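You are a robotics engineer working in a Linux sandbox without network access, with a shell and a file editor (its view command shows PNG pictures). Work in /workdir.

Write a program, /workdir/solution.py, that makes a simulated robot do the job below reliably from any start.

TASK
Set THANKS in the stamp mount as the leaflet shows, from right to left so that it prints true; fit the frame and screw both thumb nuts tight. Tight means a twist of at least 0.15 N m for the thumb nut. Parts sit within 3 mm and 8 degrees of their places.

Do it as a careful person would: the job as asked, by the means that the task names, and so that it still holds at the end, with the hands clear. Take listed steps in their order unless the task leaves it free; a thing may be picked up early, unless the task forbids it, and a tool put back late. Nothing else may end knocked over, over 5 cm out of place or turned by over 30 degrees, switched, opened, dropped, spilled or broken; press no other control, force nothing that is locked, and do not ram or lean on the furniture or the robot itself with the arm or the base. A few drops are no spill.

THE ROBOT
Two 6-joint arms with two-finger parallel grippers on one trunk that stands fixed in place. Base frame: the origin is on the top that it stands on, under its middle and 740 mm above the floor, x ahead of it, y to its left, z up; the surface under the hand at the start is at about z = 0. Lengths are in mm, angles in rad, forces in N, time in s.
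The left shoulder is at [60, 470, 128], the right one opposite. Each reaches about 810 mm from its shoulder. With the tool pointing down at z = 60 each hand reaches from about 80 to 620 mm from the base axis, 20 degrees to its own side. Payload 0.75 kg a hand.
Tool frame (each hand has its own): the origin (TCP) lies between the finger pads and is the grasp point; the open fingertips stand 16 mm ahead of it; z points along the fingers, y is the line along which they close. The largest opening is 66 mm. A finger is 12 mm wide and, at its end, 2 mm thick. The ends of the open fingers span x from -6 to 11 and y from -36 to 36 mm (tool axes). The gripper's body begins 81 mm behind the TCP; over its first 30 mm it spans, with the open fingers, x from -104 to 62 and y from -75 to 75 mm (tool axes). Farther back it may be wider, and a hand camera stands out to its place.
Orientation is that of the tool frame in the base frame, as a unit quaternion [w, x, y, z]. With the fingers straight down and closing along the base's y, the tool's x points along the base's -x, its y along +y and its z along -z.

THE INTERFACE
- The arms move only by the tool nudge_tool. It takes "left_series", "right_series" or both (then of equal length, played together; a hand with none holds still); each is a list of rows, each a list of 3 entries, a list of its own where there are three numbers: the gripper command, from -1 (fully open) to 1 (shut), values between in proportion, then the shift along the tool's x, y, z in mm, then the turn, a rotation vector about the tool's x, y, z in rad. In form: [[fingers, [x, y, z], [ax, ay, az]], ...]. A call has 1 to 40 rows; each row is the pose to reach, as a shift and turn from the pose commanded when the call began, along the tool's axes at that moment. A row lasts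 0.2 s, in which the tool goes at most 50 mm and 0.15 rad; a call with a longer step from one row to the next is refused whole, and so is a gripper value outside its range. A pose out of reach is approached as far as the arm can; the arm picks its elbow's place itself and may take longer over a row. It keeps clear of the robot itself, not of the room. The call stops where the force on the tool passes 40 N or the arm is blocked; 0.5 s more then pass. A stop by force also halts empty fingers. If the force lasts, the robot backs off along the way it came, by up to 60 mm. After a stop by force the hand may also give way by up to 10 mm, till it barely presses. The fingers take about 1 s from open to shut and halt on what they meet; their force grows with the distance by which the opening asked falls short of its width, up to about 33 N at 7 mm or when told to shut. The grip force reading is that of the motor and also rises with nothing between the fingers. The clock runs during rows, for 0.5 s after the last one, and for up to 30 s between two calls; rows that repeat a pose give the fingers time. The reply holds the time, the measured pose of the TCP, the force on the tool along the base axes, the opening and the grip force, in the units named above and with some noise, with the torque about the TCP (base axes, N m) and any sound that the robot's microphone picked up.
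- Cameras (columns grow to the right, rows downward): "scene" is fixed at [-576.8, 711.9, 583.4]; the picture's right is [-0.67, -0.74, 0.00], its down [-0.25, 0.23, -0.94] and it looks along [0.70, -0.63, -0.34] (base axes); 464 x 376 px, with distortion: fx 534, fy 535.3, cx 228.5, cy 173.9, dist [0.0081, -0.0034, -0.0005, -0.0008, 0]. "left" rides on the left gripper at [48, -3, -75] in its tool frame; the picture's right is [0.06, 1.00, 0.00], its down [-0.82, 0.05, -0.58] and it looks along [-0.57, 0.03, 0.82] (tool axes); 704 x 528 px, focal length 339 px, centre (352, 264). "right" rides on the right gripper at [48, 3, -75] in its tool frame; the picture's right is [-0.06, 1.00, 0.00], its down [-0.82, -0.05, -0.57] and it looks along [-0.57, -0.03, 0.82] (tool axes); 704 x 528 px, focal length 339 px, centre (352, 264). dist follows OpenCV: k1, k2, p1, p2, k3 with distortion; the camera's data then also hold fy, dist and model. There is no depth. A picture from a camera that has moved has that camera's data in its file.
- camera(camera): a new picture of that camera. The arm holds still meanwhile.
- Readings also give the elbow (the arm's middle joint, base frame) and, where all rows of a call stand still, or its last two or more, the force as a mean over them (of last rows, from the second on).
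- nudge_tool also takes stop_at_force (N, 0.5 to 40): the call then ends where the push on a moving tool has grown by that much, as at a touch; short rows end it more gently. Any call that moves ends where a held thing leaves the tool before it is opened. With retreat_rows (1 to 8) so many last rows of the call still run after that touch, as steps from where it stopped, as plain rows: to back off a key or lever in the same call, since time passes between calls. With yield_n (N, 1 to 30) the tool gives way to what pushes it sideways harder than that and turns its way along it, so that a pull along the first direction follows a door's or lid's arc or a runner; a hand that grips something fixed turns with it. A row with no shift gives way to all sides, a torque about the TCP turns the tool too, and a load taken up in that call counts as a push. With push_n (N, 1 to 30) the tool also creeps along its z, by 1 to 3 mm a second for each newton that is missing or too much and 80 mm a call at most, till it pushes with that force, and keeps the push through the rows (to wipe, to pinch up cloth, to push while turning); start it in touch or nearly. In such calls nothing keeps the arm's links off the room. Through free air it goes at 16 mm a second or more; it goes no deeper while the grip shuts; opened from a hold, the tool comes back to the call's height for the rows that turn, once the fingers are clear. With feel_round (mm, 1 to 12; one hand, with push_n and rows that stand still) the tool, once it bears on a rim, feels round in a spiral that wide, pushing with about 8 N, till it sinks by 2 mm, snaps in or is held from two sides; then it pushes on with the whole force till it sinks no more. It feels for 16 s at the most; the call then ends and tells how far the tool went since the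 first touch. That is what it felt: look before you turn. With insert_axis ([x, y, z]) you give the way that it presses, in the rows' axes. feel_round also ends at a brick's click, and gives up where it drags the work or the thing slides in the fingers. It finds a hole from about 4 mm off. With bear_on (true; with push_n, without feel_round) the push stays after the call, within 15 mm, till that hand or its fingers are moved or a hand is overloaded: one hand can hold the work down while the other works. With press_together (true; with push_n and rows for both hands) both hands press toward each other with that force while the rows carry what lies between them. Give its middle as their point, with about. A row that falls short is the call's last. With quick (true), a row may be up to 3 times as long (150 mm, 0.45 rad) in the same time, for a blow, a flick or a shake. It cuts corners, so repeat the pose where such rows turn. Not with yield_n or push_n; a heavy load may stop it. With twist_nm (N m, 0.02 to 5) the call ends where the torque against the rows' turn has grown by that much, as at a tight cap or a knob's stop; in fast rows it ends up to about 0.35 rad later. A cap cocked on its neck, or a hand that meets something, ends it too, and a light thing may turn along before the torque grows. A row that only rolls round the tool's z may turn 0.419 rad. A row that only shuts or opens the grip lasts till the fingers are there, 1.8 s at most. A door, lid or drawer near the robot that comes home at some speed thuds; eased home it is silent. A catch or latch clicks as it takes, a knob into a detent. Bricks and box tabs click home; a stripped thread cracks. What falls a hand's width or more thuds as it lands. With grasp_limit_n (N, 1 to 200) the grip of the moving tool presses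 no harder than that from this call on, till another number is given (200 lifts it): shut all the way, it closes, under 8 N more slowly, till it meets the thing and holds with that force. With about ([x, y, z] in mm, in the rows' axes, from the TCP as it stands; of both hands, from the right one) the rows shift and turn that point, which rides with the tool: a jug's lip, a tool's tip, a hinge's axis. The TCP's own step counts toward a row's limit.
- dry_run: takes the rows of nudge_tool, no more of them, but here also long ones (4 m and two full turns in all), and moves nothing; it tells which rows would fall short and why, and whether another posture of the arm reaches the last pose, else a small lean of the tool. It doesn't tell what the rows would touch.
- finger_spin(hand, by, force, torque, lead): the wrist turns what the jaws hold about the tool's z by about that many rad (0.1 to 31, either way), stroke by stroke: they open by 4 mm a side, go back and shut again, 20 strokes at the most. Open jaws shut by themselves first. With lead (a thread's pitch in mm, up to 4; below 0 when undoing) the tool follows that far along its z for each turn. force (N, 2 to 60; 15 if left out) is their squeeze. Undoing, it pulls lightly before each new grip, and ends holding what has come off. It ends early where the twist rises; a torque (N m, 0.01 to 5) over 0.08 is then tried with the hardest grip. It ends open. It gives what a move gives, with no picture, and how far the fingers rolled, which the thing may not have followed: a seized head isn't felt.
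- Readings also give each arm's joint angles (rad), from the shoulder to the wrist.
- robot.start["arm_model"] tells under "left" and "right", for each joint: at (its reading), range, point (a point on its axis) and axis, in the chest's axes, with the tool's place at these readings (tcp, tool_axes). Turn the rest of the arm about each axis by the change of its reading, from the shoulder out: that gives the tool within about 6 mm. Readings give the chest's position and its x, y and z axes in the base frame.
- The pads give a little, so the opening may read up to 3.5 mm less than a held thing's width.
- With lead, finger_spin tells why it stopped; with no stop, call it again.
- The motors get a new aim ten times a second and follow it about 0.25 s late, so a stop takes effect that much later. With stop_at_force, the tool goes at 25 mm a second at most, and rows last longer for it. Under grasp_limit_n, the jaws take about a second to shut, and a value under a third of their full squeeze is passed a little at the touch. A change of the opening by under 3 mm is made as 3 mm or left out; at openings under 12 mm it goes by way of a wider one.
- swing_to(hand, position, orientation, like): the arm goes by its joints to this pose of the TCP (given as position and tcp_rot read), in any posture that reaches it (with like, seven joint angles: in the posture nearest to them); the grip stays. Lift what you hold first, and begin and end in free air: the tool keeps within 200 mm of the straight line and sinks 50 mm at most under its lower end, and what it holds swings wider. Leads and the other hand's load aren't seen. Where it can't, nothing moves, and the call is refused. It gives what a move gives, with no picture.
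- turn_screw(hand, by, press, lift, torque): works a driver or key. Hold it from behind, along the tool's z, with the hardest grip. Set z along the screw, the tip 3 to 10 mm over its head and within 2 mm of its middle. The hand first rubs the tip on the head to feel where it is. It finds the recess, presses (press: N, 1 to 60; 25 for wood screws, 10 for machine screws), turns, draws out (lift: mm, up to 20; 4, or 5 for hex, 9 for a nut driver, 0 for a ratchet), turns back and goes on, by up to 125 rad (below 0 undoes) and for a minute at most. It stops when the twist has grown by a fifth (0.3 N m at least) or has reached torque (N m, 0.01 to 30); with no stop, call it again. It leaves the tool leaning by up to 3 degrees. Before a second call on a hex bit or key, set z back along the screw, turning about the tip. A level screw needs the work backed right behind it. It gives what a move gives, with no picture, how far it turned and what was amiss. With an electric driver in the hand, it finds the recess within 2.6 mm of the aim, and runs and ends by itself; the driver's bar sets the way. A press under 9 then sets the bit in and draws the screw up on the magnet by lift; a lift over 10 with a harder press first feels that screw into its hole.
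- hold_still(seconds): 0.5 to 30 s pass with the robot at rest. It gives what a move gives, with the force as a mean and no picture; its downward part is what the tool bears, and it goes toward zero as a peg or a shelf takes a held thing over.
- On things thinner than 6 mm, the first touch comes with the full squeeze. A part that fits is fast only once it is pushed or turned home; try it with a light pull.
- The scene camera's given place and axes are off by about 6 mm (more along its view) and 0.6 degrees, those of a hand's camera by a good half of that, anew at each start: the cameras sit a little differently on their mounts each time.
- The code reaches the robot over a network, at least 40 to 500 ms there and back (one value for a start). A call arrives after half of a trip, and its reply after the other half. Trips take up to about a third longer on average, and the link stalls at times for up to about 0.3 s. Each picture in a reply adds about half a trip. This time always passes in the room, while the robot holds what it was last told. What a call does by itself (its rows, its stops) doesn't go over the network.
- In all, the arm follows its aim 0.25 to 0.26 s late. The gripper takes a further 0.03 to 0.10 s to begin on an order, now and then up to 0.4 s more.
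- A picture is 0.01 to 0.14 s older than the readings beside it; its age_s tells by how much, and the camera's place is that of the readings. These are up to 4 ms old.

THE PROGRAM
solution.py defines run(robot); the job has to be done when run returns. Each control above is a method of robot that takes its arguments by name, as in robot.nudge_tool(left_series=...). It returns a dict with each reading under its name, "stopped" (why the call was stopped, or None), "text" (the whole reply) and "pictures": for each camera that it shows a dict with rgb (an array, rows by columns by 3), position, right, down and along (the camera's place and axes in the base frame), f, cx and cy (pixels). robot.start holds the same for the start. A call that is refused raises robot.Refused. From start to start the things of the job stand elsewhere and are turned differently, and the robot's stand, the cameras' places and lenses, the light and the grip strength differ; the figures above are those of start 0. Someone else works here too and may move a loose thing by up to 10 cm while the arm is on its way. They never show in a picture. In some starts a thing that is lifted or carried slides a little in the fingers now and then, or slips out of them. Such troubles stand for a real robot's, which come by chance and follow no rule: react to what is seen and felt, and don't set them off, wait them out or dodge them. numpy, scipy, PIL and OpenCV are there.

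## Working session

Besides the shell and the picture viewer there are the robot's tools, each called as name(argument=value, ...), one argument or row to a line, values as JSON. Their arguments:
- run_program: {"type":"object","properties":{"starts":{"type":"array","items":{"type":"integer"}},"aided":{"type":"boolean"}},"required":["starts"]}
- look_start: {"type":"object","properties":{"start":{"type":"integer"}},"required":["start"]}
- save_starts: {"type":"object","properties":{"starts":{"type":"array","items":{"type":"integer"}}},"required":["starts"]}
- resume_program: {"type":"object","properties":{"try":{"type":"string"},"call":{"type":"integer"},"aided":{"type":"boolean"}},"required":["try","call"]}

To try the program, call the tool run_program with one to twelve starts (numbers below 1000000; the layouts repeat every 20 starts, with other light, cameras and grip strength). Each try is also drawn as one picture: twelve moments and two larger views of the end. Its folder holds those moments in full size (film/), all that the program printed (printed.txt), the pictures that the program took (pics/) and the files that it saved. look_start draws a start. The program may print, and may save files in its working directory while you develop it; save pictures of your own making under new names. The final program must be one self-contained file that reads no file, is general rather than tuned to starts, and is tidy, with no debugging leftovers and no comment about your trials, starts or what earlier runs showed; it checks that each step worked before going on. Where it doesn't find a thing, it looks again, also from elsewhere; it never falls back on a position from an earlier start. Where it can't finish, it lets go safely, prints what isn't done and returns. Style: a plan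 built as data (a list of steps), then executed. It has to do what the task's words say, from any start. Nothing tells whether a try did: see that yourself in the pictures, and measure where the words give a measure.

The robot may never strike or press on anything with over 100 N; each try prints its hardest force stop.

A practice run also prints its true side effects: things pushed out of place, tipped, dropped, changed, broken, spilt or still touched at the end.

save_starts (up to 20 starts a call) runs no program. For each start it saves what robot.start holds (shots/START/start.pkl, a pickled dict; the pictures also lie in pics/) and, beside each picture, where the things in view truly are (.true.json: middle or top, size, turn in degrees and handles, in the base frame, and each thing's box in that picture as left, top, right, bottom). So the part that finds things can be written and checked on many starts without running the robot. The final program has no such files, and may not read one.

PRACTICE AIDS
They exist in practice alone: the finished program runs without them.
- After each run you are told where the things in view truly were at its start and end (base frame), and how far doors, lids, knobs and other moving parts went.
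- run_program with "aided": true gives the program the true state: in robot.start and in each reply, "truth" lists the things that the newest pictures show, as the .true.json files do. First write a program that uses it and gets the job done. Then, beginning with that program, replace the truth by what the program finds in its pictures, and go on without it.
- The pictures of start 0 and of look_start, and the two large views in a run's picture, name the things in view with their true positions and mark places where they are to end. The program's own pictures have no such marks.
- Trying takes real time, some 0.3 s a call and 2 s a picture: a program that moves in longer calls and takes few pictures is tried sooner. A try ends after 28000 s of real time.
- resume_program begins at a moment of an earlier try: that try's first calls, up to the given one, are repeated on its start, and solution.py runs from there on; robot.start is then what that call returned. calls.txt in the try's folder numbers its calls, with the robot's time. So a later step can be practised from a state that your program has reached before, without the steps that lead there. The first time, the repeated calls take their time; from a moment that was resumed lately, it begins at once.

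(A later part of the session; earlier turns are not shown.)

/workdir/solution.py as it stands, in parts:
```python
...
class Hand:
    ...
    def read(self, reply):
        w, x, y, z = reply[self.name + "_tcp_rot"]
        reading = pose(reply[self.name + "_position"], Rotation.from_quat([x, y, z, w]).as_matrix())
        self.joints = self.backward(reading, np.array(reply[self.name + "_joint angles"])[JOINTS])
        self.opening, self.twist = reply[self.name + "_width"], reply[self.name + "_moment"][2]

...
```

```bash
cd /workdir && sed -n 620,1040p solution.py
```

```text
    return ((red + blue) / 2 - green) / light, (red - blue) / light


def normalised(patches):
    flat = patches.reshape(*patches.shape[:-2], -1)
    return unit(flat - flat.mean(-1, keepdims=True))


def letter_patterns():
    """Each letter at each of LETTER_YAWS, half a mm a pixel, drawn about its centre of area; and those centres."""
    patterns, centres = [], []
    for outlines in LETTERS.values():
        areas = [cv2.moments(outline.astype(np.float32)) for outline in outlines]
        signs = [1] + [-1] * (len(areas) - 1)
        total = [sum(sign * area[key] for sign, area in zip(signs, areas)) for key in ("m10", "m01", "m00")]
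        centres.append(np.array([total[0], total[1], 0]) / total[2])
        for yaw in LETTER_YAWS:
            drawing = np.zeros((196, 196), np.float32)
            turned = [(outline - centres[-1][:2]) @ spin((0, 0, yaw))[:2, :2].T for outline in outlines]
            cv2.fillPoly(drawing, [(outline[:, ::-1] * 8 + 97.5).round().astype(np.int32) for outline in turned], 1)
            patterns.append(cv2.resize(cv2.GaussianBlur(drawing, (0, 0), 5), (49, 49), interpolation=cv2.INTER_AREA))
    return normalised(np.array(patterns)), dict(zip(LETTERS, centres))


LETTER_YAWS = np.arange(72) * 2 * np.pi / 72
PATTERNS, INK_CENTRES = letter_patterns()


def patch(view, image, middle, reach, step):
    """The picture as it lies on a level plane round a point; rows run along x and columns along y."""
    steps = around(reach, step)
    points = middle + grid(steps, steps, [0]).reshape(len(steps), len(steps), 3)
    return sample(image, view.project(points)), view.sees(points)


def blobs(view, kind):
    """The middle and the number of pixels of each patch of brass, for nuts, or else of the letters' red."""
    lean, warmth = tints(view.image)
    mask = np.uint8((lean < -0.13) & (warmth > 0.75) if kind == "nut" else lean > 0.22)
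    if kind == "nut":
        mask = cv2.morphologyEx(mask, cv2.MORPH_CLOSE, np.ones((5, 5)))
    _, _, stats, middles = cv2.connectedComponentsWithStats(mask * view.free)
    return [(middle, pixels) for middle, pixels in zip(middles[1:], stats[1:, cv2.CC_STAT_AREA]) if pixels >= 25]


def level_blobs(view, kind, z, smallest, largest):
    """The middles, taken at height z, of the patches whose area in mm² lies in that range and that are seen steeply."""
    eye = view.camera[:3, 3]
    for middle, pixels in blobs(view, kind):
        point, a, b = (view.ground(middle + step, z) for step in ((0, 0), (1, 0), (0, 1)))
        if smallest < pixels * norm(np.cross(a - point, b - point)) < largest and norm(point - eye) < 1.85 * (eye[2] - z):
            yield point


class Sighting:
    """A loose thing seen in one picture: for each kind that it may be, how well that fits and how it would lie."""

    def __init__(self, view, point, scores, places):
        self.view, self.point, self.scores, self.places = view, point, scores, places


def sightings(view):
    lean, _ = tints(view.image)
    found = []
    for point in level_blobs(view, "letter", LETTER_TOP - 0.7, 70, 380):
        wide, seen = patch(view, np.clip(lean, 0, 0.6) * view.image.mean(2) ** 0.5, point, 13.5, 0.5)
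        if seen[8:-8, 8:-8].all():
            shifted = np.lib.stride_tricks.sliding_window_view(wide, (49, 49))
            match = (normalised(shifted).reshape(49, -1) @ PATTERNS.T).reshape(7, 7, len(LETTERS), -1)
            scores, places = {}, {}
            for k, letter in enumerate(LETTERS):
                i, j, turn = np.unravel_index(match[:, :, k].argmax(), (7, 7, len(LETTER_YAWS)))
                scores[letter] = match[i, j, k, turn]
                ink = upright((point[0] + (i - 3) / 2, point[1] + (j - 3) / 2, 0), LETTER_YAWS[turn])
                places[letter] = ink @ pose(-INK_CENTRES[letter])
            found.append(Sighting(view, point, scores, places))
    for point in level_blobs(view, "nut", 6.5, 400, 1100):
        if patch(view, lean, point, 10, 5)[1].all():
            fit = view.refine(SHAPES["nut"], pose((point[0], point[1], 0)), (4, 4, 0.5, 0.005, 0.005, 0.001))
            found.append(Sighting(view, point, {"nut": fit.share}, {"nut": fit.place}))
    return found


# For each kind of thing: the middle of its coloured part, and the turns from upright with which it may have fallen.
MARKS = {**dict.fromkeys(LETTERS, (LETTER_TOP - 1) * UP), "nut": NUT_HEIGHT / 2 * UP}
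TILTS = np.array([-1.85, -1.57, -1.25, -0.85, -0.42, 0.42, 0.85, 1.25, 1.57, 1.85])
LIES = dict.fromkeys(LETTERS, np.vstack([grid([0], [0, *TILTS], [0]), grid(TILTS, [0], [0])]))
LIES.update(nut=grid([0], (0, 0.35, 0.7, 1.1, np.pi / 2), [0]))


def fit_to_all(shape, place, views):
    """The mean of the places at which the views show the shape; they disagree by some mm, but little in turn."""
    for turning, reaches in ((0.1, (9, 6, 4)), (0.06, (6, 4, 3)), (0.04, (5, 3, 2)), (0.01, (5, 3, 2, 2))):
        fits = [view.refine(shape, place, (2.5, 2.5, 1.5, turning, turning, turning), reaches) for view in views]
        step = np.average([difference(place, fit.place) for fit in fits], axis=0, weights=[fit.hits + 1 for fit in fits])
        place = place @ pose(step[:3], spin(step[3:]))
    return Fit(place, sum(fit.hits for fit in fits), sum(fit.in_sight for fit in fits), None)


def find_fallen(kind, views, seen_in, pixel):
    """Fits the thing to all views, lying in any way and at any height, with its coloured part at that pixel of one."""
    shape, fields = SHAPES[kind], [edge_field(view.image, 2.5) * view.free[..., None] for view in views]
    middle, square, guesses = seen_in.ground(pixel, 20), grid(around(8, 2), around(8, 2), [0]), []
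    for lie, yaw in itertools.product(LIES[kind], np.arange(24) * np.pi / 12):
        guess = upright(middle, yaw) @ pose(axes=spin(lie)) @ pose(-MARKS[kind])
        lowest = middle[2] - carry(guess, shape.points)[:, 2].min()
        shifts = np.vstack([seen_in.ground(pixel, lowest + z) - middle + square for z in range(0, 52, 4)])
        maps = [view.agreement(shape, guess, np.c_[shifts, shifts * 0], field) for view, field in zip(views, fields)]
        scores = sum(each + 3 * maximum_filter(each.reshape(-1, 9, 9), (1, 3, 3)).ravel() for each in maps)
        guesses.append((scores.max(), moved(guess, shifts[scores.argmax()])))
    guesses.sort(key=lambda guess: -guess[0])
    return max((fit_to_all(shape, place, views) for _, place in guesses[:30]), key=lambda fit: fit.hits * fit.share)


# ---------------------------------------------------------------- calibration

TABLE = np.array([[20, -520], [720, 340]])
CELL = 2.0
CELLS = np.stack(np.meshgrid(*(np.arange(*ends, CELL) for ends in TABLE.T), indexing="ij"), axis=2)
# How far the joints' readings and the camera's given place on the hand may be off.
DOUBT = np.array([0.012, 0.012, 0.012, 0.04, 0.04, 0.04, 2.5, 2.5, 3.7, 0.0045, 0.0045, 0.0045])
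WIDE = (50, 50, 50, 0.3, 0.3, 0.3)


def from_above(view, z):
    """The picture laid onto a level plane over the table, and which of its cells the camera sees well."""
    points = np.dstack([CELLS, np.full(CELLS.shape[:2], z)])
    eye = view.camera[:3, 3]
    return sample(view.image, view.project(points)), view.sees(points) & (norm(points - eye, axis=2) < 2 * eye[2])


def balance_white(hand, views):
    """Scales the camera's colours so that the table is a middling grey."""
    table = np.vstack([image[seen] for image, seen in (from_above(view, 0) for view in views)])
    gain = np.float32(120 / np.median(table, axis=0))
    hand.white = hand.white * gain
    for view in views:
        view.image *= gain


def wooden(image):
    lean, warmth = tints(image)
    return (warmth > 0.22) & (lean < 0.15)


def facing(view, place):
    """Axes whose z points from the place to the camera."""
    toward = unit(view.camera[:3, 3] - place[:3, 3])
    across = unit(np.cross(place[:3, 1], toward))
    return np.transpose([across, np.cross(toward, across), toward])


def find_mount(view):
    """Fits the mount to a patch of wood of its size, if the picture shows one."""
    image, seen = from_above(view, 12)
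    wood = cv2.morphologyEx((wooden(image) & seen).astype(np.uint8), cv2.MORPH_CLOSE, np.ones((3, 3)))
    wood = cv2.morphologyEx(wood, cv2.MORPH_OPEN, cv2.getStructuringElement(cv2.MORPH_ELLIPSE, (29, 29)))
    for outline in cv2.findContours(wood, cv2.RETR_EXTERNAL, cv2.CHAIN_APPROX_NONE)[0]:
        corners = TABLE[0] + CELL * cv2.boxPoints(cv2.minAreaRect(outline))[:, ::-1]
        short, long = sorted((corners[1] - corners[0], corners[2] - corners[1]), key=norm)
        if 65 < norm(short) < 115 and 230 < norm(long) < 320:
            guess = upright((*corners.mean(0), 0), np.arctan(-long[0] / (long[1] + 1e-9)))
            tilts = around(0.09, 0.045)
            offsets = grid(around(9, 3), around(12, 4), around(24, 12), tilts, tilts, around(0.05, 0.025))
            return view.search(SHAPES["mount"], guess, offsets, 2.5, WIDE, facing(view, guess))
    return Fit(STILL, 0, 0, None)


class Observation:
    """Where a camera saw the mount, or its own fingers, and how much each direction of that counts."""

    def __init__(self, view, fit, of_fingers):
        self.hand, self.joints, self.of_fingers = view.hand, view.joints, of_fingers
        self.seen = inverse(view.camera) @ fit.place
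        spread = 4 * inverse(fit.information) + np.diag([0.4, 0.4, 0.4, 0.0025, 0.0025, 0.0025]) ** 2
        self.weights = np.linalg.cholesky(inverse(spread)).T

    def misses(self, mount):
        thing = STILL if self.of_fingers else inverse(self.hand.true_pose(self.joints)) @ mount
        return self.weights @ difference(self.seen, inverse(self.hand.eye) @ thing)


def observe_mount(view, guess, reaches):
    fit = view.refine(SHAPES["mount"], guess, WIDE, reaches, guess[:3, :3])
    return [Observation(view, fit, False)] if fit.sound(0.6, 60) else []


def observe_fingers(view):
    """Seeks the fingers from where the camera should see them, and from places round that, till all their edges fit."""
    for shift in sorted(grid(*[(-6, 0, 6)] * 3), key=norm):
        fit = view.refine(finger_shape(view.opening), moved(view.tool, shift), (4, 4, 4, 0.01, 0.01, 0.01),
                          (30, 20, 12, 8, 5, 3, 2), view.tool[:3, :3], masked=False)
        if fit.sound(0.88, 100):
            return [Observation(view, fit, True)]
    return []


def adjust(hands, observations, mount):
    """Sets the joints' offsets and the cameras' places to agree best with the observations. Gives the mount's place."""
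    def apply(x):
        for hand, part in zip(hands, x[3:].reshape(-1, 12) * DOUBT):
            hand.offsets, hand.eye = part[:6], moved(hand.given_eye, part[6:9], part[9:])
        return moved(mount, (100 * x[0], 100 * x[1], 0), (0, 0, x[2]))

    def residuals(x):
        place = apply(x)
        return np.concatenate([observation.misses(place) for observation in observations] + [x])

    start = np.zeros(3 + 12 * len(hands))
    return apply(solve(residuals, solve(residuals, start, 2)[0], 4, 6 * len(observations), 2.5)[0])


def edges_from_above(views, z):
    """The mean of the pictures' edges, laid onto a level plane."""
    field, count = 0, 0.5
    for view in views:
        image, seen = from_above(view, z)
        field, count = field + edge_field(image, 1.0) * seen[..., None], count + seen
    return np.float32(field / count[..., None])


def best_matches(field, points, tangents, weights, yaws, bonus=0):
    """For each yaw, how well a level outline matches the field's edges at best, and where; the best first."""
    half, peaks = int(norm(points, axis=1).max() / CELL) + 1, []
    for yaw in yaws:
        cells, (x, y, _) = (points @ spin((0, 0, yaw)).T / CELL + half).round().astype(int), spin((0, 0, yaw)) @ tangents.T
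        pattern = np.zeros((2 * half + 1, 2 * half + 1, 2), np.float32)
        pattern[cells[:, 0], cells[:, 1]] = np.transpose([x * x - y * y, -2 * x * y] * weights / abs(weights).sum())
        match = bonus + sum(cv2.filter2D(field[..., k], -1, pattern[..., k], borderType=cv2.BORDER_CONSTANT) for k in (0, 1))
        peaks.append((match.max(), upright((*CELLS.reshape(-1, 2)[match.argmax()], 0), yaw)))
    return sorted(peaks, key=lambda peak: -peak[0])


def find_frame(views, mount, leaflet):
    """Matches the frame's outline against all edges as seen from above, on its rest or on the table."""
    shape = SHAPES["frame"]
    on_mount = (abs((CELLS - mount[:2, 3]) @ mount[:2, :2]) < (46, 139)).all(2)
    x, y = ((CELLS - leaflet[:2, 3]) @ leaflet[:2, :2]).transpose(2, 0, 1)
    taken = on_mount | (x > 0) & (abs(y) < LEAFLET_HALF)
    for height in (REST_HEIGHT, 0):
        field = edges_from_above(views, height + FRAME_THICKNESS) * ~taken[..., None]
        peaks = best_matches(field, shape.points, shape.tangents, np.ones(len(shape.points)), around(np.pi / 2, 0.035))
        for guess in (raised(place, height) for _, place in peaks[:8]):
            for view in sorted(views, key=lambda view: -view.shown_size(shape, guess))[:2]:
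                fit = view.search(shape, guess, LEVEL_OFFSETS, 1.5, LEVEL_SLACK)
                if fit.sound(0.7, 120):
                    return fit.place
    return None


def find_leaflet(views, mount):
    """The middle of the leaflet's foot, which is the nearest edge of that length behind the mount."""
    points = grid([0], around(LEAFLET_HALF + 60, CELL), [0])
    weights = np.where(abs(points[:, 1]) < LEAFLET_HALF, 1.0, -1.0)
    behind = CELLS[..., 0] - mount[0, 3]
    bonus = np.where(behind > 80, -0.004 * behind, -9)
    _, guess = best_matches(edges_from_above(views, 0), points, points * 0 + (0, 1, 0), weights, around(0.2, 0.006), bonus)[0]
    offsets = grid(around(6, 2), around(30, 2), [0], [0], [0], [0])
    fit = max((view.search(leaflet_shape(), guess, offsets, 1.5, (4, 10, 1, 0.002, 0.02, 0.01)) for view in views),
              key=lambda fit: fit.hits)
    return upright(fit.place[:3, 3], yaw_of(fit.place)) if fit.sound(0.6, 50) else guess


LEVEL_OFFSETS = grid(around(6, 1.5), around(6, 1.5), [0], [0], [0], around(0.045, 0.015))
LEVEL_SLACK = (3, 3, 1, 0.005, 0.005, 0.05)


# ---------------------------------------------------------------- what stands where

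WORD = "THANKS"
NUTS = ("first nut", "second nut")
CLEAR_HEIGHT = 90.0
POLE_ROOM = 170.0
SURE = {False: 0.88, True: 0.5}
PARK = {"left": (270, 330, 250), "right": (270, -330, 250)}
# Tours over the table: for each hand, the tool's yaw and the points from which it looks.
TOURS = [
    {"left": (-np.pi / 2, grid([310], range(300, 50, -60), [230])),
     "right": (np.pi / 2, grid([310], range(-440, -50, 55), [230]))},
    {"left": (0.0, grid([160, 260, 360], [120], [200])),
     "right": (0.0, np.vstack([grid([160, 260, 360], [-120], [200]), grid([400, 310, 220], [-300], [200])]))},
]


def kind_of(name):
    return "nut" if name in NUTS else name


class Bench:
    """The hands, where the things were last seen or got lost, and how the fitted ones lie in the mount's axes."""

    def __init__(self, robot):
        self.robot = robot
        self.hands = [Hand(robot, name) for name in ("left", "right")]
        self.places, self.traces, self.fitted = {"pole": STILL}, {}, {}
        self.load, self.done = None, set()

    def set_back(self, hand, tool):
        """The pose shifted until the gripper can turn clear of the robot's pole, and in front of the leaflet."""
        ahead = [np.sqrt(max(0, POLE_ROOM ** 2 - y * y)) - x for x, y, _ in carry(tool, [(0, 0, 0), hand.wrist])]
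        tool = moved(tool, (max(0, *ahead), 0, 0))
        if "leaflet" not in self.places:
            return tool
        leaflet, toward = self.places["leaflet"], unit((hand.pivots[0] - tool[:3, 3]) * (1, 1, 0))
        excess = (inverse(leaflet) @ tool)[0, 3] + 45
        return moved(tool, toward * max(excess, 0) / max(-toward @ leaflet[:3, 0], 0.3))

    def cross(self, hand, goal, **options):
        """Goes to above goal over the top of everything, and round the pole and the leaflet."""
        hand.rise(CLEAR_HEIGHT, speed=120)
        start, end = hand.tool, at_height(goal, max(CLEAR_HEIGHT, goal[2, 3]))
        ways = [self.set_back(hand, tool) for tool in (start, end) if apart(self.set_back(hand, tool), tool) > 1]
        hand.move(*ways, end, **options)

    def park(self, hand):
        self.cross(hand, pointing_down(PARK[hand.name], 0), opening=WIDEST)

    def travel(self, hand, goal, **options):
        """Goes to above goal, once the other hand is out of the way."""
        for other in self.hands:
            if other is not hand and norm(other.tool[:3, 3] - PARK[other.name]) > 30:
                self.park(other)
        self.cross(hand, goal, **options)

    def tour(self, stations):
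        views = []
        for hand in self.hands:
            yaw, points = stations[hand.name]
            for point in points:
                self.travel(hand, pointing_down(point, yaw), opening=WIDEST)
                views.append(hand.look())
        return views

    def calibrate(self, views):
        """Finds the mount, and by it and the fingers how the hands truly stand."""
        fingers, sights = [], []
        for hand in self.hands:
            own = [view for view in views if view.hand is hand]
            balance_white(hand, own)
            fingers += sum((observe_fingers(view) for view in own[-4:]), [])
            if not any(observation.hand is hand for observation in fingers):
                raise Trouble(f"the {hand.name} camera did not find its fingers")
        adjust(self.hands, fingers, STILL)
        for hand in self.hands:
            for view in reversed([view for view in views if view.hand is hand]):
                view.update()
                fit = find_mount(view)
                if fit.sound(0.75, 200):
                    sights += observe_mount(view, fit.place, (3, 2))
                    mount = upright((*fit.place[:2, 3], 0), yaw_of(fit.place))
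                    break
            else:
                raise Trouble(f"the {hand.name} camera did not find the mount")
        for reaches in ((6, 4, 3, 2), (3, 2, 2)):
            mount = adjust(self.hands, fingers + sights, mount)
            for view in views:
                view.update()
            sights = sum((observe_mount(view, mount, reaches) for view in views), [])
        self.places["mount"] = adjust(self.hands, fingers + sights, mount)
        for view in views:
            view.update()

    def survey(self):
        views = []
        for stations in TOURS:
            views += self.tour(stations)
            try:
                self.calibrate(views)
            except Trouble as trouble:
                print(f"Looking again: {trouble}")
                continue
            self.places["leaflet"] = find_leaflet(views, self.places["mount"])
            self.take_stock(views)
            self.note_frame(views)
            return
        raise Trouble("the hands cannot take their bearings")

    def take_stock(self, views):
        """Notes where the blocks and nuts stand that the pictures show, and gives their names."""
        groups = []
        seen = [sighting for view in views for sighting in sightings(view) if self.is_loose(sighting)]
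        for sighting in sorted(seen, key=lambda s: norm(s.point - s.view.camera[:3, 3])):
            same = [g for g in groups if g[0].scores.keys() == sighting.scores.keys() and norm(g[0].point - sighting.point) < 14]
            if same:
                same[0].append(sighting)
            else:
                groups.append([sighting])
        names = [name for name in (*LETTERS, *NUTS) if name not in self.fitted]
        merits = np.zeros((len(groups), len(names)))
        for (k, group), (n, name) in itertools.product(enumerate(groups), enumerate(names)):
            scores = {kind: np.mean([sighting.scores[kind] for sighting in group[:3]]) for kind in group[0].scores}
            score = scores.get(kind_of(name), 0)
            sure = score > SURE[name in NUTS] and score == max(scores.values())
            away = {other: apart(pose(group[0].point), self.places[other]) for other in names if other in self.places}
            if sure or score > 0.5 and name not in away and min(away.values(), default=99) > 15:
                merits[k, n] = score - 0.0003 * away.get(name, 300)
        found = {names[n]: groups[k][0].places[kind_of(names[n])]
                 for k, n in zip(*linear_sum_assignment(merits, maximize=True)) if merits[k, n] > 0}
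        self.places.update(found)
        return set(found)

    def note_frame(self, views):
        frame = find_frame(views, self.places["mount"], self.places["leaflet"]) if views else None
        if frame is not None:
            self.places["frame"] = frame
            if frame[2, 3] > REST_HEIGHT / 2:
                self.places["rest"] = upright((*frame[:2, 3], 0), yaw_of(frame))

    def on_mount(self, point):
        return (abs(carry(inverse(self.places["mount"]), point)[:2]) < (36, 129)).all()

    def is_printed(self, view, point):
        return gaps(np.linspace(point, view.camera[:3, 3], 60), "leaflet", self.places["leaflet"]).min() < -16

    def is_loose(self, sighting):
        """Whether it is near enough the work to belong to it, and neither on the mount nor printed on the leaflet."""
        point = sighting.point
        near = (TABLE[0] < point[:2]).all() and (point[:2] < TABLE[1]).all()
        return near and not self.on_mount(point) and not self.is_printed(sighting.view, point)
```

```bash
cd /workdir && sed -n 1040,1400p solution.py; tail -16 solution.py
```

```text
# ---------------------------------------------------------------- choosing grasps

class Grip:
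    """A way to hold a thing: the tool's pose in its axes, its width in the fingers, and whether it can be fitted so."""

    def __init__(self, cost, grasp, width, final):
        self.cost, self.grasp, self.width, self.final, self.opening = cost, grasp, width, final, width + 11


def grips(height, width, yaws, final_lean, cost=0.0, pitches=(0, -0.08, 0.08, -0.16, 0.16, -0.26, 0.26, 0.38, 0.5, 0.6, 0.68)):
    """Grips from above, upright and leaning, with the fingertips at that height on the thing."""
    return [Grip(cost + 12 * abs(roll) + 4 * abs(pitch),
                 pointing_down((0, 0, height + 3 * abs(pitch)), yaw) @ pose(axes=spin((roll, pitch, 0))) @ pose(-FINGERTIP),
                 width, max(abs(roll), abs(pitch)) <= final_lean)
            for yaw in yaws for roll in (0, -0.06, 0.06, -0.11, 0.11, -0.16, 0.16) for pitch in pitches]


ALONG, ACROSS, ALL_ROUND = (0, np.pi), (-np.pi / 2, np.pi / 2), np.arange(12) * np.pi / 6
# Leans against a thing's own axes, for one that lies on its side, and for one that lies upside down.
RIGHTING, OVERTURNING = (-0.9, -1.0, -1.12, -1.25, -1.4, -1.57, -1.8), (-2.5, -2.6)
GRIPS = dict.fromkeys(LETTERS, grips(11.5, 22, ALONG, 0.3) + grips(11.5, BLOCK_WIDTH, ACROSS, -1) +
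                      grips(13, 22, ALONG, -1, 0, RIGHTING) + grips(11, BLOCK_WIDTH, ACROSS, -1, 0, RIGHTING))
GRIPS["frame"] = grips(-7, 42, ACROSS, 0.1) + grips(-3, 42, ACROSS, 0.1, 0.8) + grips(1, 42, ACROSS, 0.1, 1.6)
GRIPS["nut"] = (grips(2.2, 26, ALL_ROUND, 0) + grips(2.2, 26, ALONG, -1, 0, RIGHTING) +
                grips(-2, 26, ALONG, -1, 0, OVERTURNING))
# What each thing takes up, as upright prisms: middle in y, half length in x and y, rounding beyond that, top.
BULK = dict.fromkeys(LETTERS, [(0, 9.5, 15, 0, 8), (0, 9.5, 11, 0, LETTER_TOP)])
BULK.update(nut=[(0, 0, 0, 13, NUT_HEIGHT)], frame=[(0, 21, 106, 0, FRAME_THICKNESS)],
            rest=[(0, 8, 80, 0, REST_HEIGHT), (-66, 28, 7, 0, REST_HEIGHT), (66, 28, 7, 0, REST_HEIGHT)],
            mount=[(0, 40, 133, 0, 9.4), (0, 25, 108, 0, MOUNT_TOP), (-STUD_Y, 0, 0, 3, STUD_TOP), (STUD_Y, 0, 0, 3, STUD_TOP)],
            pole=[(0, 0, 0, 53, 42), (0, 0, 0, 46, 68), (0, 0, 0, 32, 108), (0, 0, 0, 22, 160)])
RELAY_COST, POOR_SIGHT_COST = 1.2, 0.3
STEEPEST = 0.82


def finger_points(opening):
    """Points on the outside of the fingers, in the tool's axes."""
    side, across, up = grid((-1, 1), (0, 0.5, 1), (0, 4, 8, 12, 17, 24, 32, 42, 54)).T
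    return np.c_[-1.5 - 0.37 * up + across * (9.8 + 0.57 * up), side * (opening / 2 + 2.5 + 0.55 * up), 16 - up]


def body_points():
    """Points round the gripper's body and the wrist, in the tool's axes."""
    half = np.array([(62, 40), (30, 75), (-35, 75), (-70, 55), (-104, 35)])
    rim = np.vstack([half, half[::-1] * (1, -1)])
    levels = [(rim, -81), (rim, -111), (rim * 0.8, -160)]
    return np.vstack([np.c_[corners, np.full(len(rim), z)] for corners, z in levels] +
                     [edge[0] for corners, z in levels for edge in loop(corners, z, 25)])


BODY_POINTS = body_points()


def gaps(points, name, place):
    """How far each point is from the thing."""
    local = carry(inverse(place), points)
    if name == "leaflet":
        x, y, z = local.T
        return np.max([(LEAFLET_LEAN * z - x) / np.hypot(1, LEAFLET_LEAN), abs(y) - LEAFLET_HALF - 8, x - LEAFLET_DEPTH], axis=0) - 6
    y, half_x, half_y, rounding, top = np.array(BULK[kind_of(name)], float).T
    beyond = np.stack([abs(local[:, :1]) - half_x, abs(local[:, 1:2] - y) - half_y])
    beside = norm(np.maximum(beyond, 0), axis=0) + np.minimum(beyond.max(0), 0) - rounding
    return np.maximum(beside, local[:, 2:] - top).min(1)


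def tipped(name, place, grasp):
    """The upright place, or where the tool would lean too far for that, the thing on its edge, ready to tip onto it."""
    back, points = -(place @ grasp)[:3, 2], SHAPES[kind_of(name)].points
    place = moved(place, turn=max(0, np.arccos(min(back[2], 1)) - STEEPEST) * unit(np.cross(back, UP)))
    return raised(place, points[:, 2].min() - (points @ place[2, :3]).min())


class Move:
    """A way to take a thing: the hand, its grip, and where it can put the thing, if at its goal."""

    def __init__(self, cost, hand, grip, seat):
        self.cost, self.hand, self.grip, self.seat = cost, hand, grip, seat


class Planner(Bench):
    def seats(self, name):
        """The places, in the mount's axes, at which the thing may end."""
        if name == "frame":
            return [upright((0, 0, FRAME_SEAT), yaw) for yaw in (0, np.pi)]
        if name in NUTS:
            seats = [upright((0, y, NUT_SEAT), yaw) for y in (-STUD_Y, STUD_Y) for yaw in ALL_ROUND]
            taken = [self.places[other] for other in self.fitted if other in NUTS and other != name]
            return [seat for seat in seats if all(apart(self.places["mount"] @ seat, nut) > 20 for nut in taken)]
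        y = (WORD.index(name) + 0.5) * BLOCK_WIDTH - RECESS_END
        return [upright((0, y, RECESS_FLOOR), -np.pi / 2)]

    def crowding(self, name, hand, tool, grip):
        """A cost that grows as the hand comes near anything but the named thing."""
        fingers = carry(tool, np.vstack([finger_points(grip.opening), finger_points(grip.width)]))
        body = carry(tool, BODY_POINTS)
        points = np.vstack([fingers, body])
        room = min(gaps(points, other, place).min() for other, place in self.places.items() if other != name)
        way_in = np.linspace(0, 1, 6)[:, None, None] * (self.set_back(hand, tool) - tool)[:3, 3] + body + 40 * UP
        room = min(room, body[:, 2].min() - 8, gaps(way_in.reshape(-1, 3), "leaflet", self.places["leaflet"]).min())
        return 0.02 * max(0, 15 - room) + 0.3 * max(0, 4 - room) + 1.5 * max(0, -room, 0.5 - fingers[:, 2].min())

    @staticmethod
    def serves(hand, tool):
        return hand.reaches(tool) and hand.reaches(at_height(tool, CLEAR_HEIGHT))

    def seat_for(self, name, hand, grip):
        """A seat to which the hand can bring the thing in that grip."""
        tools = [(seat, self.places["mount"] @ seat @ grip.grasp) for seat in self.seats(name) if grip.final]
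        tools = [(seat, tool) for seat, tool in tools
                 if abs(tool[:3, 0] @ self.places["mount"][:3, 1]) > 0.9 and hand.may_reach(at_height(tool, CLEAR_HEIGHT))]
        tools.sort(key=lambda pair: abs(hand.joints_for(pair[1])[5]))
        return next((seat for seat, tool in tools if self.serves(hand, tool)), None)

    def choose(self, name, place, worst=14.0):
        """The cheapest way to take the thing from that place."""
        best = Move(worst, None, None, None)
        for grip in sorted(GRIPS[kind_of(name)], key=lambda grip: grip.cost):
            if grip.cost >= best.cost:
                break
            tool = place @ grip.grasp
            for hand in filter(lambda hand: hand.may_reach(tool), reversed(self.hands)):
                cost = grip.cost + self.crowding(name, hand, tool, grip)
                if cost < best.cost and self.serves(hand, tool):
                    seat = self.seat_for(name, hand, grip)
                    if seat is None:
                        cost += RELAY_COST
                    elif name in LETTERS and (seat @ grip.grasp)[1, 0] < 0:
                        cost += POOR_SIGHT_COST
                    if cost < best.cost:
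                        best = Move(cost, hand, grip, seat)
        return best

    def relay_place(self, name, hand, grip, grasp):
        """A free place on the table from which the thing can be brought to its seat, or else the one it came from."""
        spots = grid(np.arange(120, 420, 12), np.arange(-160, 160, 12), [0])
        room = np.min([gaps(spots, other, place) for other, place in self.places.items() if other != name], axis=0)
        far = [norm(spots[:, :2] - each.pivots[0, :2], axis=1) for each in self.hands]
        own = far[self.hands.index(hand)]
        badness = np.maximum(far[1] - 545, 0) + np.maximum(own - 555, 0) + 3 * np.maximum(45 - room, 0)
        best = (8.0, self.places[name])
        for k in np.argsort(badness + 0.01 * norm(spots - hand.tool[:3, 3], axis=1))[:120:4]:
            for place in (upright(spots[k], yaw) for yaw in ALL_ROUND):
                tool = tipped(name, place, grasp) @ grasp
                cost = 0.01 * badness[k] + self.crowding(name, hand, tool, grip)
                if room[k] > 24 and cost < best[0] and self.serves(hand, tool):
                    onward = self.choose(name, place, min(best[0] - cost, RELAY_COST))
                    if onward.seat is not None:
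                        best = (cost + onward.cost, tipped(name, place, grasp))
            if best[0] < 0.2:
                break
        return best[1]


# ---------------------------------------------------------------- taking, carrying and putting down

class Load:
    """The thing in a hand, the way in which it was to be taken, and the tool's pose in its axes as last seen."""

    def __init__(self, name, move, grasp):
        self.name, self.hand, self.grip, self.seat, self.grasp = name, move.hand, move.grip, move.seat, grasp

    @property
    def place(self):
        return self.hand.tool @ inverse(self.grasp)

    def move(self, *places, **options):
        self.hand.move(*(place @ self.grasp for place in places), **options)


def holds(hand, grip):
    return -4.5 < hand.opening - grip.width < 1.5


def alike(name, place, other):
    """The same place, turned as near to other as the thing's symmetry allows."""
    if name in NUTS:
        return place @ upright((0, 0, 0), yaw_of(inverse(place) @ other))
    if name in ("H", "N", "frame") and place[:3, 0] @ other[:3, 0] < 0:
        return place @ upright((0, 0, 0), np.pi)
    return place


# How far each kind of thing is sought from where it should lie in the fingers, and how freely it is then fitted.
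IN_FINGERS = dict.fromkeys(LETTERS, (grid(around(6, 1), around(3, 1), np.arange(-4, 11, 2), [0], around(0.1, 0.1), [0]),
                                     (3, 1.5, 1.5, 0.04, 0.08, 0.04)))
IN_FINGERS.update(frame=(IN_FINGERS["T"][0], (3, 1.5, 1.5, 0.004, 0.04, 0.02)),
                  nut=(grid(around(4, 1), around(2, 1), np.arange(-2, 7), [0], [0], [0]), (3, 1.5, 1, 0.004, 0.008, 0.002)))
ON_TABLE = dict.fromkeys(LETTERS, (3, 3, 1, 0.008, 0.008, 0.1))
ON_TABLE.update(nut=(3, 3, 0.2, 0.002, 0.002, 0.001))


class Carrier(Planner):
    def spot(self, name, view):
        """Fits the loose thing in a picture taken near it. Tells whether it is there, and notes it as lost if not."""
        kind, known = kind_of(name), self.places[name]
        in_view = self.take_stock([view])
        if name == "frame" or known[2, 3] > 4 or tilt_of(known) > 0.15:
            view.covers = [(self.stamp("mount"), self.places["mount"])]
            offsets = grid(around(6, 1.5), around(6, 1.5), around(3, 3), [0], [0], around(0.045, 0.015))
            tilting = 0.04 if tilt_of(known) > 0.15 else 0.01
            fit = view.search(SHAPES[kind], known, offsets, 2.0, (3, 3, 1.5, tilting, tilting, 0.05))
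            there = fit.sound(0.7, 100) if name == "frame" else fit.sound(0.5, 20)
        else:
            fit = view.refine(SHAPES[kind], self.places[name], ON_TABLE[kind])
            there = name in in_view and fit.sound(0.5 if name in NUTS else 0.62)
        self.places[name] = alike(name, fit.place, known)
        if not there:
            self.lose(name, known)
        return there

    def lose(self, name, place):
        self.places.pop(name, None)
        self.traces[name] = place[:3, 3] * (1, 1, 0)

    def approach(self, name):
        """Brings a hand over the thing and sees it there. Gives the way to take it."""
        for _ in range(6):
            self.look_for(name)
            known = self.places[name]
            move = self.choose(name, known)
            if move.hand is None:
                self.lose(name, known)
                raise Trouble(f"no hand can get at {name}")
            self.travel(move.hand, known @ move.grip.grasp, opening=WIDEST)
            move.hand.move(raised(known @ move.grip.grasp, 42), speed=120)
            if self.spot(name, move.hand.look()):
                place = self.places[name]
                cost = self.crowding(name, move.hand, place @ move.grip.grasp, move.grip)
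                if apart(known, place) < 9 and norm(turn_between(known, place)) < 0.2 and cost < move.cost + 1:
                    return move
        raise Trouble(f"{name} does not show where it was seen")

    def look_for(self, name):
        """Finds the thing if it is lost: first round where it was, then anywhere on the table."""
        if name not in self.places and name in self.traces:
            self.look_round(name, self.traces.pop(name))
        for stations in TOURS:
            if name not in self.places:
                views = self.tour(stations)
                self.take_stock(views)
                if name == "frame":
                    self.note_frame(views)
        if name not in self.places:
            raise Trouble(f"{name} is not to be found")

    def lookouts(self, name, point):
        """Hands and their poses from which the point shows well, each from another side."""
        hands = sorted(self.hands, key=lambda hand: norm(point - hand.pivots[0]))
        x, y, _ = point - hands[0].pivots[0]
        shifts = sorted(grid(around(160, 40), around(160, 40), [0]), key=norm)
        for yaw in np.arctan2(y, x) + np.array([0, 1.9, -1.9]):
            for hand, shift in itertools.product(hands, shifts):
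                goal = pointing_down(point + shift + 125 * UP, yaw) @ pose((25, 0, 0))
                right, down, ahead = carry(inverse(goal @ hand.eye), point)
                if abs(right) < 0.6 * ahead and -0.5 * ahead < down < -0.15 * ahead and hand.may_reach(goal):
                    if self.crowding(name, hand, goal, GRIPS["nut"][0]) < 0.2 and hand.reaches(goal):
                        yield hand, goal
                        break

    def strays(self, name, view, point):
        """The patches of the thing's colour near the point that no other thing accounts for."""
        others = [carry(place, MARKS[kind_of(other)]) for other, place in self.places.items() if kind_of(other) in MARKS]
        for pixel, size in blobs(view, kind_of(name)):
            own = all(norm(view.ground(pixel, mark[2]) - mark) > 13 for mark in others)
            if own and norm(view.ground(pixel, 15) - point) < 140 and not self.is_printed(view, view.ground(pixel, 10)):
                yield size, view, pixel

    def look_round(self, name, point):
        """Looks closely for a thing that may have fallen over, or onto something."""
        views = []
        for hand, goal in self.lookouts(name, point):
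            self.travel(hand, goal, opening=WIDEST)
            views.append(hand.look())
            if name in self.take_stock(views[-1:]) and self.spot(name, views[-1]):
                return
        if name == "frame":
            return self.note_frame(views)
        strays = [stray for view in views for stray in self.strays(name, view, point)]
        for _, view, pixel in sorted(strays, key=lambda stray: -stray[0])[:3]:
            fit = find_fallen(kind_of(name), views, view, pixel)
            if fit.sound(0.5, 50):
                self.places[name] = fit.place
                return

    def take(self, name):
        move = self.approach(name)
        hand, grip = move.hand, move.grip
        goal = self.places[name] @ grip.grasp
        hand.move(raised(goal, 24), speed=80, opening=grip.opening)
        error = hand.settle(goal, (1.5, 2.2, 1.5), speed=50)
        load = Load(name, move, inverse(self.places[name]) @ hand.tool)
        if (abs(error[:3]) < 3.2).all():
            hand.set_jaws(0)
        if not holds(hand, grip):
            raise Trouble(f"the grasp on {name} missed")
        self.load = load
        return load

    def inspect_load(self, load):
        """Sees how the thing lies in the fingers. Gives the picture."""
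        view, shape = load.hand.look(), SHAPES[kind_of(load.name)]
        view.covers = [(self.stamp("mount"), self.places["mount"])]
        guess, (offsets, slack) = load.place, IN_FINGERS[kind_of(load.name)]
        fit = view.search(shape, guess, offsets, 2.0, slack, view.tool[:3, :3])
        if not holds(load.hand, load.grip) or not fit.sound(0.5):
            raise Trouble(f"{load.name} is not in the fingers as it should be")
        load.grasp = inverse(fit.place) @ view.tool
        view.covers = [(shape, fit.place)]
        return view

    def stamp(self, base, without=None):
        """The shape of the mount, or of its body alone, with the parts fitted so far."""
        parts = [(FITTED_SHAPES[kind_of(name)], place) for name, place in self.fitted.items() if name != without]
        return joined([(SHAPES[base], STILL), *parts])

    @staticmethod
    def lower(load, place, step):
        """Lowers the thing toward place in steps so short that it never presses hard. Gives how far above it stops."""
        gap = aim = load.place[2, 3] - place[2, 3]
        for _ in range(40):
            deepest = max(gap - step - 1.5, -2.0)
            aim = max(min(aim, gap) - step, deepest)
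            load.move(raised(place, aim), speed=25, pressing=True)
            before, gap = gap, load.place[2, 3] - place[2, 3]
            if gap < 0.7 or before - gap < 0.6 and aim == deepest:
                break
        return gap

    def let_go(self, load):
        self.load = None
        load.hand.set_jaws(load.grip.opening - 2)
        load.hand.rise(CLEAR_HEIGHT, speed=80)

    def put_down(self, load):
        """Puts the thing down where it can be taken better."""
        if load.name != "frame":
            place = self.relay_place(load.name, load.hand, load.grip, load.grasp)
        elif "rest" in self.places:
            place = alike("frame", raised(self.places["rest"], REST_HEIGHT), load.place)
        else:
            place = self.places["frame"]
        self.travel(load.hand, place @ load.grasp)
        load.move(raised(place, 32), speed=100)
        with suppress(Trouble):
            self.inspect_load(load)
        load.move(raised(place, 6), speed=60)
        self.lower(load, place, 3.2)
        standing = upright((*load.place[:2, 3], place[2, 3] * (load.name == "frame")), yaw_of(load.place))
        self.places[load.name] = load.place if tilt_of(place) > 1.2 else standing
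        self.let_go(load)


# ---------------------------------------------------------------- seeing how the parts sit

# For each kind of part: where it is sought round its seat, how freely it is then fitted, and how far off it may sit.
IN_MOUNT = dict.fromkeys(LETTERS, (grid(around(1, 1), np.arange(-3, 7, 0.75), (0, 4, 8), [0], [0], [0]),
                                   (1, 1.5, 0.6, 0.01, 0.01, 0.03), (2, 3.0, 1.5, 0.05, 0.05, 0.07)))
IN_MOUNT["frame"] = (grid([0], [0], np.arange(0, 20, 1.5), around(0.12, 0.015), [0], [0]),
                     (1, 1, 1.5, 0.02, 0.005, 0.01), (2, 2.5, 1.5, 0.015, 0.05, 0.05))
IN_MOUNT["nut"] = (grid([0], [0], np.arange(0, 8, 0.5), [0], [0], [0]),
        left = [" ".join(step) for step in plan if step not in self.done]
        print(f"Not done: {'; '.join(left)}." if left else f"{WORD} is set, the frame is on and both nuts are tight.")


PLAN = [
    ("survey",),
    *(("fit", letter) for letter in WORD),
    ("check", *WORD),
    ("fit", "frame"),
    *((step, nut) for nut in NUTS for step in ("fit", "tighten")),
    ("check", *WORD, "frame", *NUTS),
]


def run(robot):
    Job(robot).execute(PLAN)
```

```bash
cd /workdir && cat > dev/lint.py <<'E'
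import ast,re,sys,collections
s=open('/workdir/solution.py').read(); t=ast.parse(s)
words=collections.Counter(re.findall(r'[A-Za-z_]\w*',s))
defs=set()
for n in ast.walk(t):
    if isinstance(n,(ast.FunctionDef,ast.ClassDef)): defs.add(n.name)
    if isinstance(n,ast.Name) and isinstance(n.ctx,ast.Store): defs.add(n.id)
    if isinstance(n,ast.Attribute) and isinstance(n.ctx,ast.Store): defs.add(n.attr)
    if isinstance(n,ast.arg): defs.add(n.arg)
print('once:',[d for d in defs if words[d]==1])
for f in ast.walk(t):
    if isinstance(f,ast.FunctionDef):
        st={n.id for n in ast.walk(f) if isinstance(n,ast.Name) and isinstance(n.ctx,ast.Store)}|{a.arg for a in f.args.args}
        ld={n.id for n in ast.walk(f) if isinstance(n,ast.Name) and isinstance(n.ctx,ast.Load)}
        if st-ld-{'_'}: print(f.name,st-ld-{'_'})
attrs_st={n.attr for n in ast.walk(t) if isinstance(n,ast.Attribute) and isinstance(n.ctx,ast.Store)}
attrs_ld={n.attr for n in ast.walk(t) if isinstance(n,ast.Attribute) and isinstance(n.ctx,ast.Load)}
print('attrs never read',attrs_st-attrs_ld)
for i,l in enumerate(s.splitlines(),1):
    if len(l)>120: print(i,len(l),l.strip()[:150])
print('non-ascii',set(c for c in s if ord(c)>127))
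E
python3 dev/lint.py; cat dev/ed.py
```

```text
once: []
attempt {'self'}
attrs never read set()
166 125 67, 41, 50, 66, 22, 79], [0, 43, 16, 38, 27, 20, 27, -20, 16, -38, 0, -43, -16, -38, -27, -20, -27, 20, -16, 38]],
249 122 """Gauss-Newton steps; the first robust residuals lose weight beyond scale. Gives the solution and its information."""
573 122 """Comes down onto goal, again if need be, till it is that near along the tool's axes. Gives how far off it is."""
670 122 if smallest < pixels * norm(np.cross(a - point, b - point)) < largest and norm(point - eye) < 1.85 * (eye[2] - z):
714 121 step = np.average([difference(place, fit.place) for fit in fits], axis=0, weights=[fit.hits + 1 for fit in fits])
845 123 cells, (x, y, _) = (points @ spin((0, 0, yaw)).T / CELL + half).round().astype(int), spin((0, 0, yaw)) @ tangents.T
848 125 match = bonus + sum(cv2.filter2D(field[..., k], -1, pattern[..., k], borderType=cv2.BORDER_CONSTANT) for k in (0, 1))
876 126 _, guess = best_matches(edges_from_above(views, 0), points, points * 0 + (0, 1, 0), weights, around(0.2, 0.006), bonus)[0]
1002 129 same = [g for g in groups if g[0].scores.keys() == sighting.scores.keys() and norm(g[0].point - sighting.point) < 14]
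1050 127 def grips(height, width, yaws, final_lean, cost=0.0, pitches=(0, -0.08, 0.08, -0.16, 0.16, -0.26, 0.26, 0.38, 0.5, 0.6, 0.68)):
1053 124 pointing_down((0, 0, height + 3 * abs(pitch)), yaw) @ pose(axes=spin((roll, pitch, 0))) @ pose(-FINGERTIP),
1070 128 mount=[(0, 40, 133, 0, 9.4), (0, 25, 108, 0, MOUNT_TOP), (-STUD_Y, 0, 0, 3, STUD_TOP), (STUD_Y, 0, 0, 3, STUD_TOP)],
1099 133 return np.max([(LEAFLET_LEAN * z - x) / np.hypot(1, LEAFLET_LEAN), abs(y) - LEAFLET_HALF - 8, x - LEAFLET_DEPTH], axis=0) - 6
1150 123 if abs(tool[:3, 0] @ self.places["mount"][:3, 1]) > 0.9 and hand.may_reach(at_height(tool, CLEAR_HEIGHT))]
1227 124 nut=(grid(around(4, 1), around(2, 1), np.arange(-2, 7), [0], [0], [0]), (3, 1.5, 1, 0.004, 0.008, 0.002)))
1302 121 others = [carry(place, MARKS[kind_of(other)]) for other, place in self.places.items() if kind_of(other) in MARKS]
1454 122 """Makes sure that the parts sit at their seats; those that don't are to be done again, if nothing covers them."""
non-ascii {'²'}
def sub(f,a,b,n=1):
    f='/workdir/src/'+f; s=open(f).read(); assert a in s,(f,a); open(f,'w').write(s.replace(a,b) if n==0 else s.replace(a,b,n))
def between(f,a,b,new):
    """replace from marker a up to (not incl.) marker b (None: end)"""
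    f='/workdir/src/'+f; s=open(f).read(); i=s.index(a); j=len(s) if b is None else s.index(b,i); open(f,'w').write(s[:i]+new+s[j:])
```

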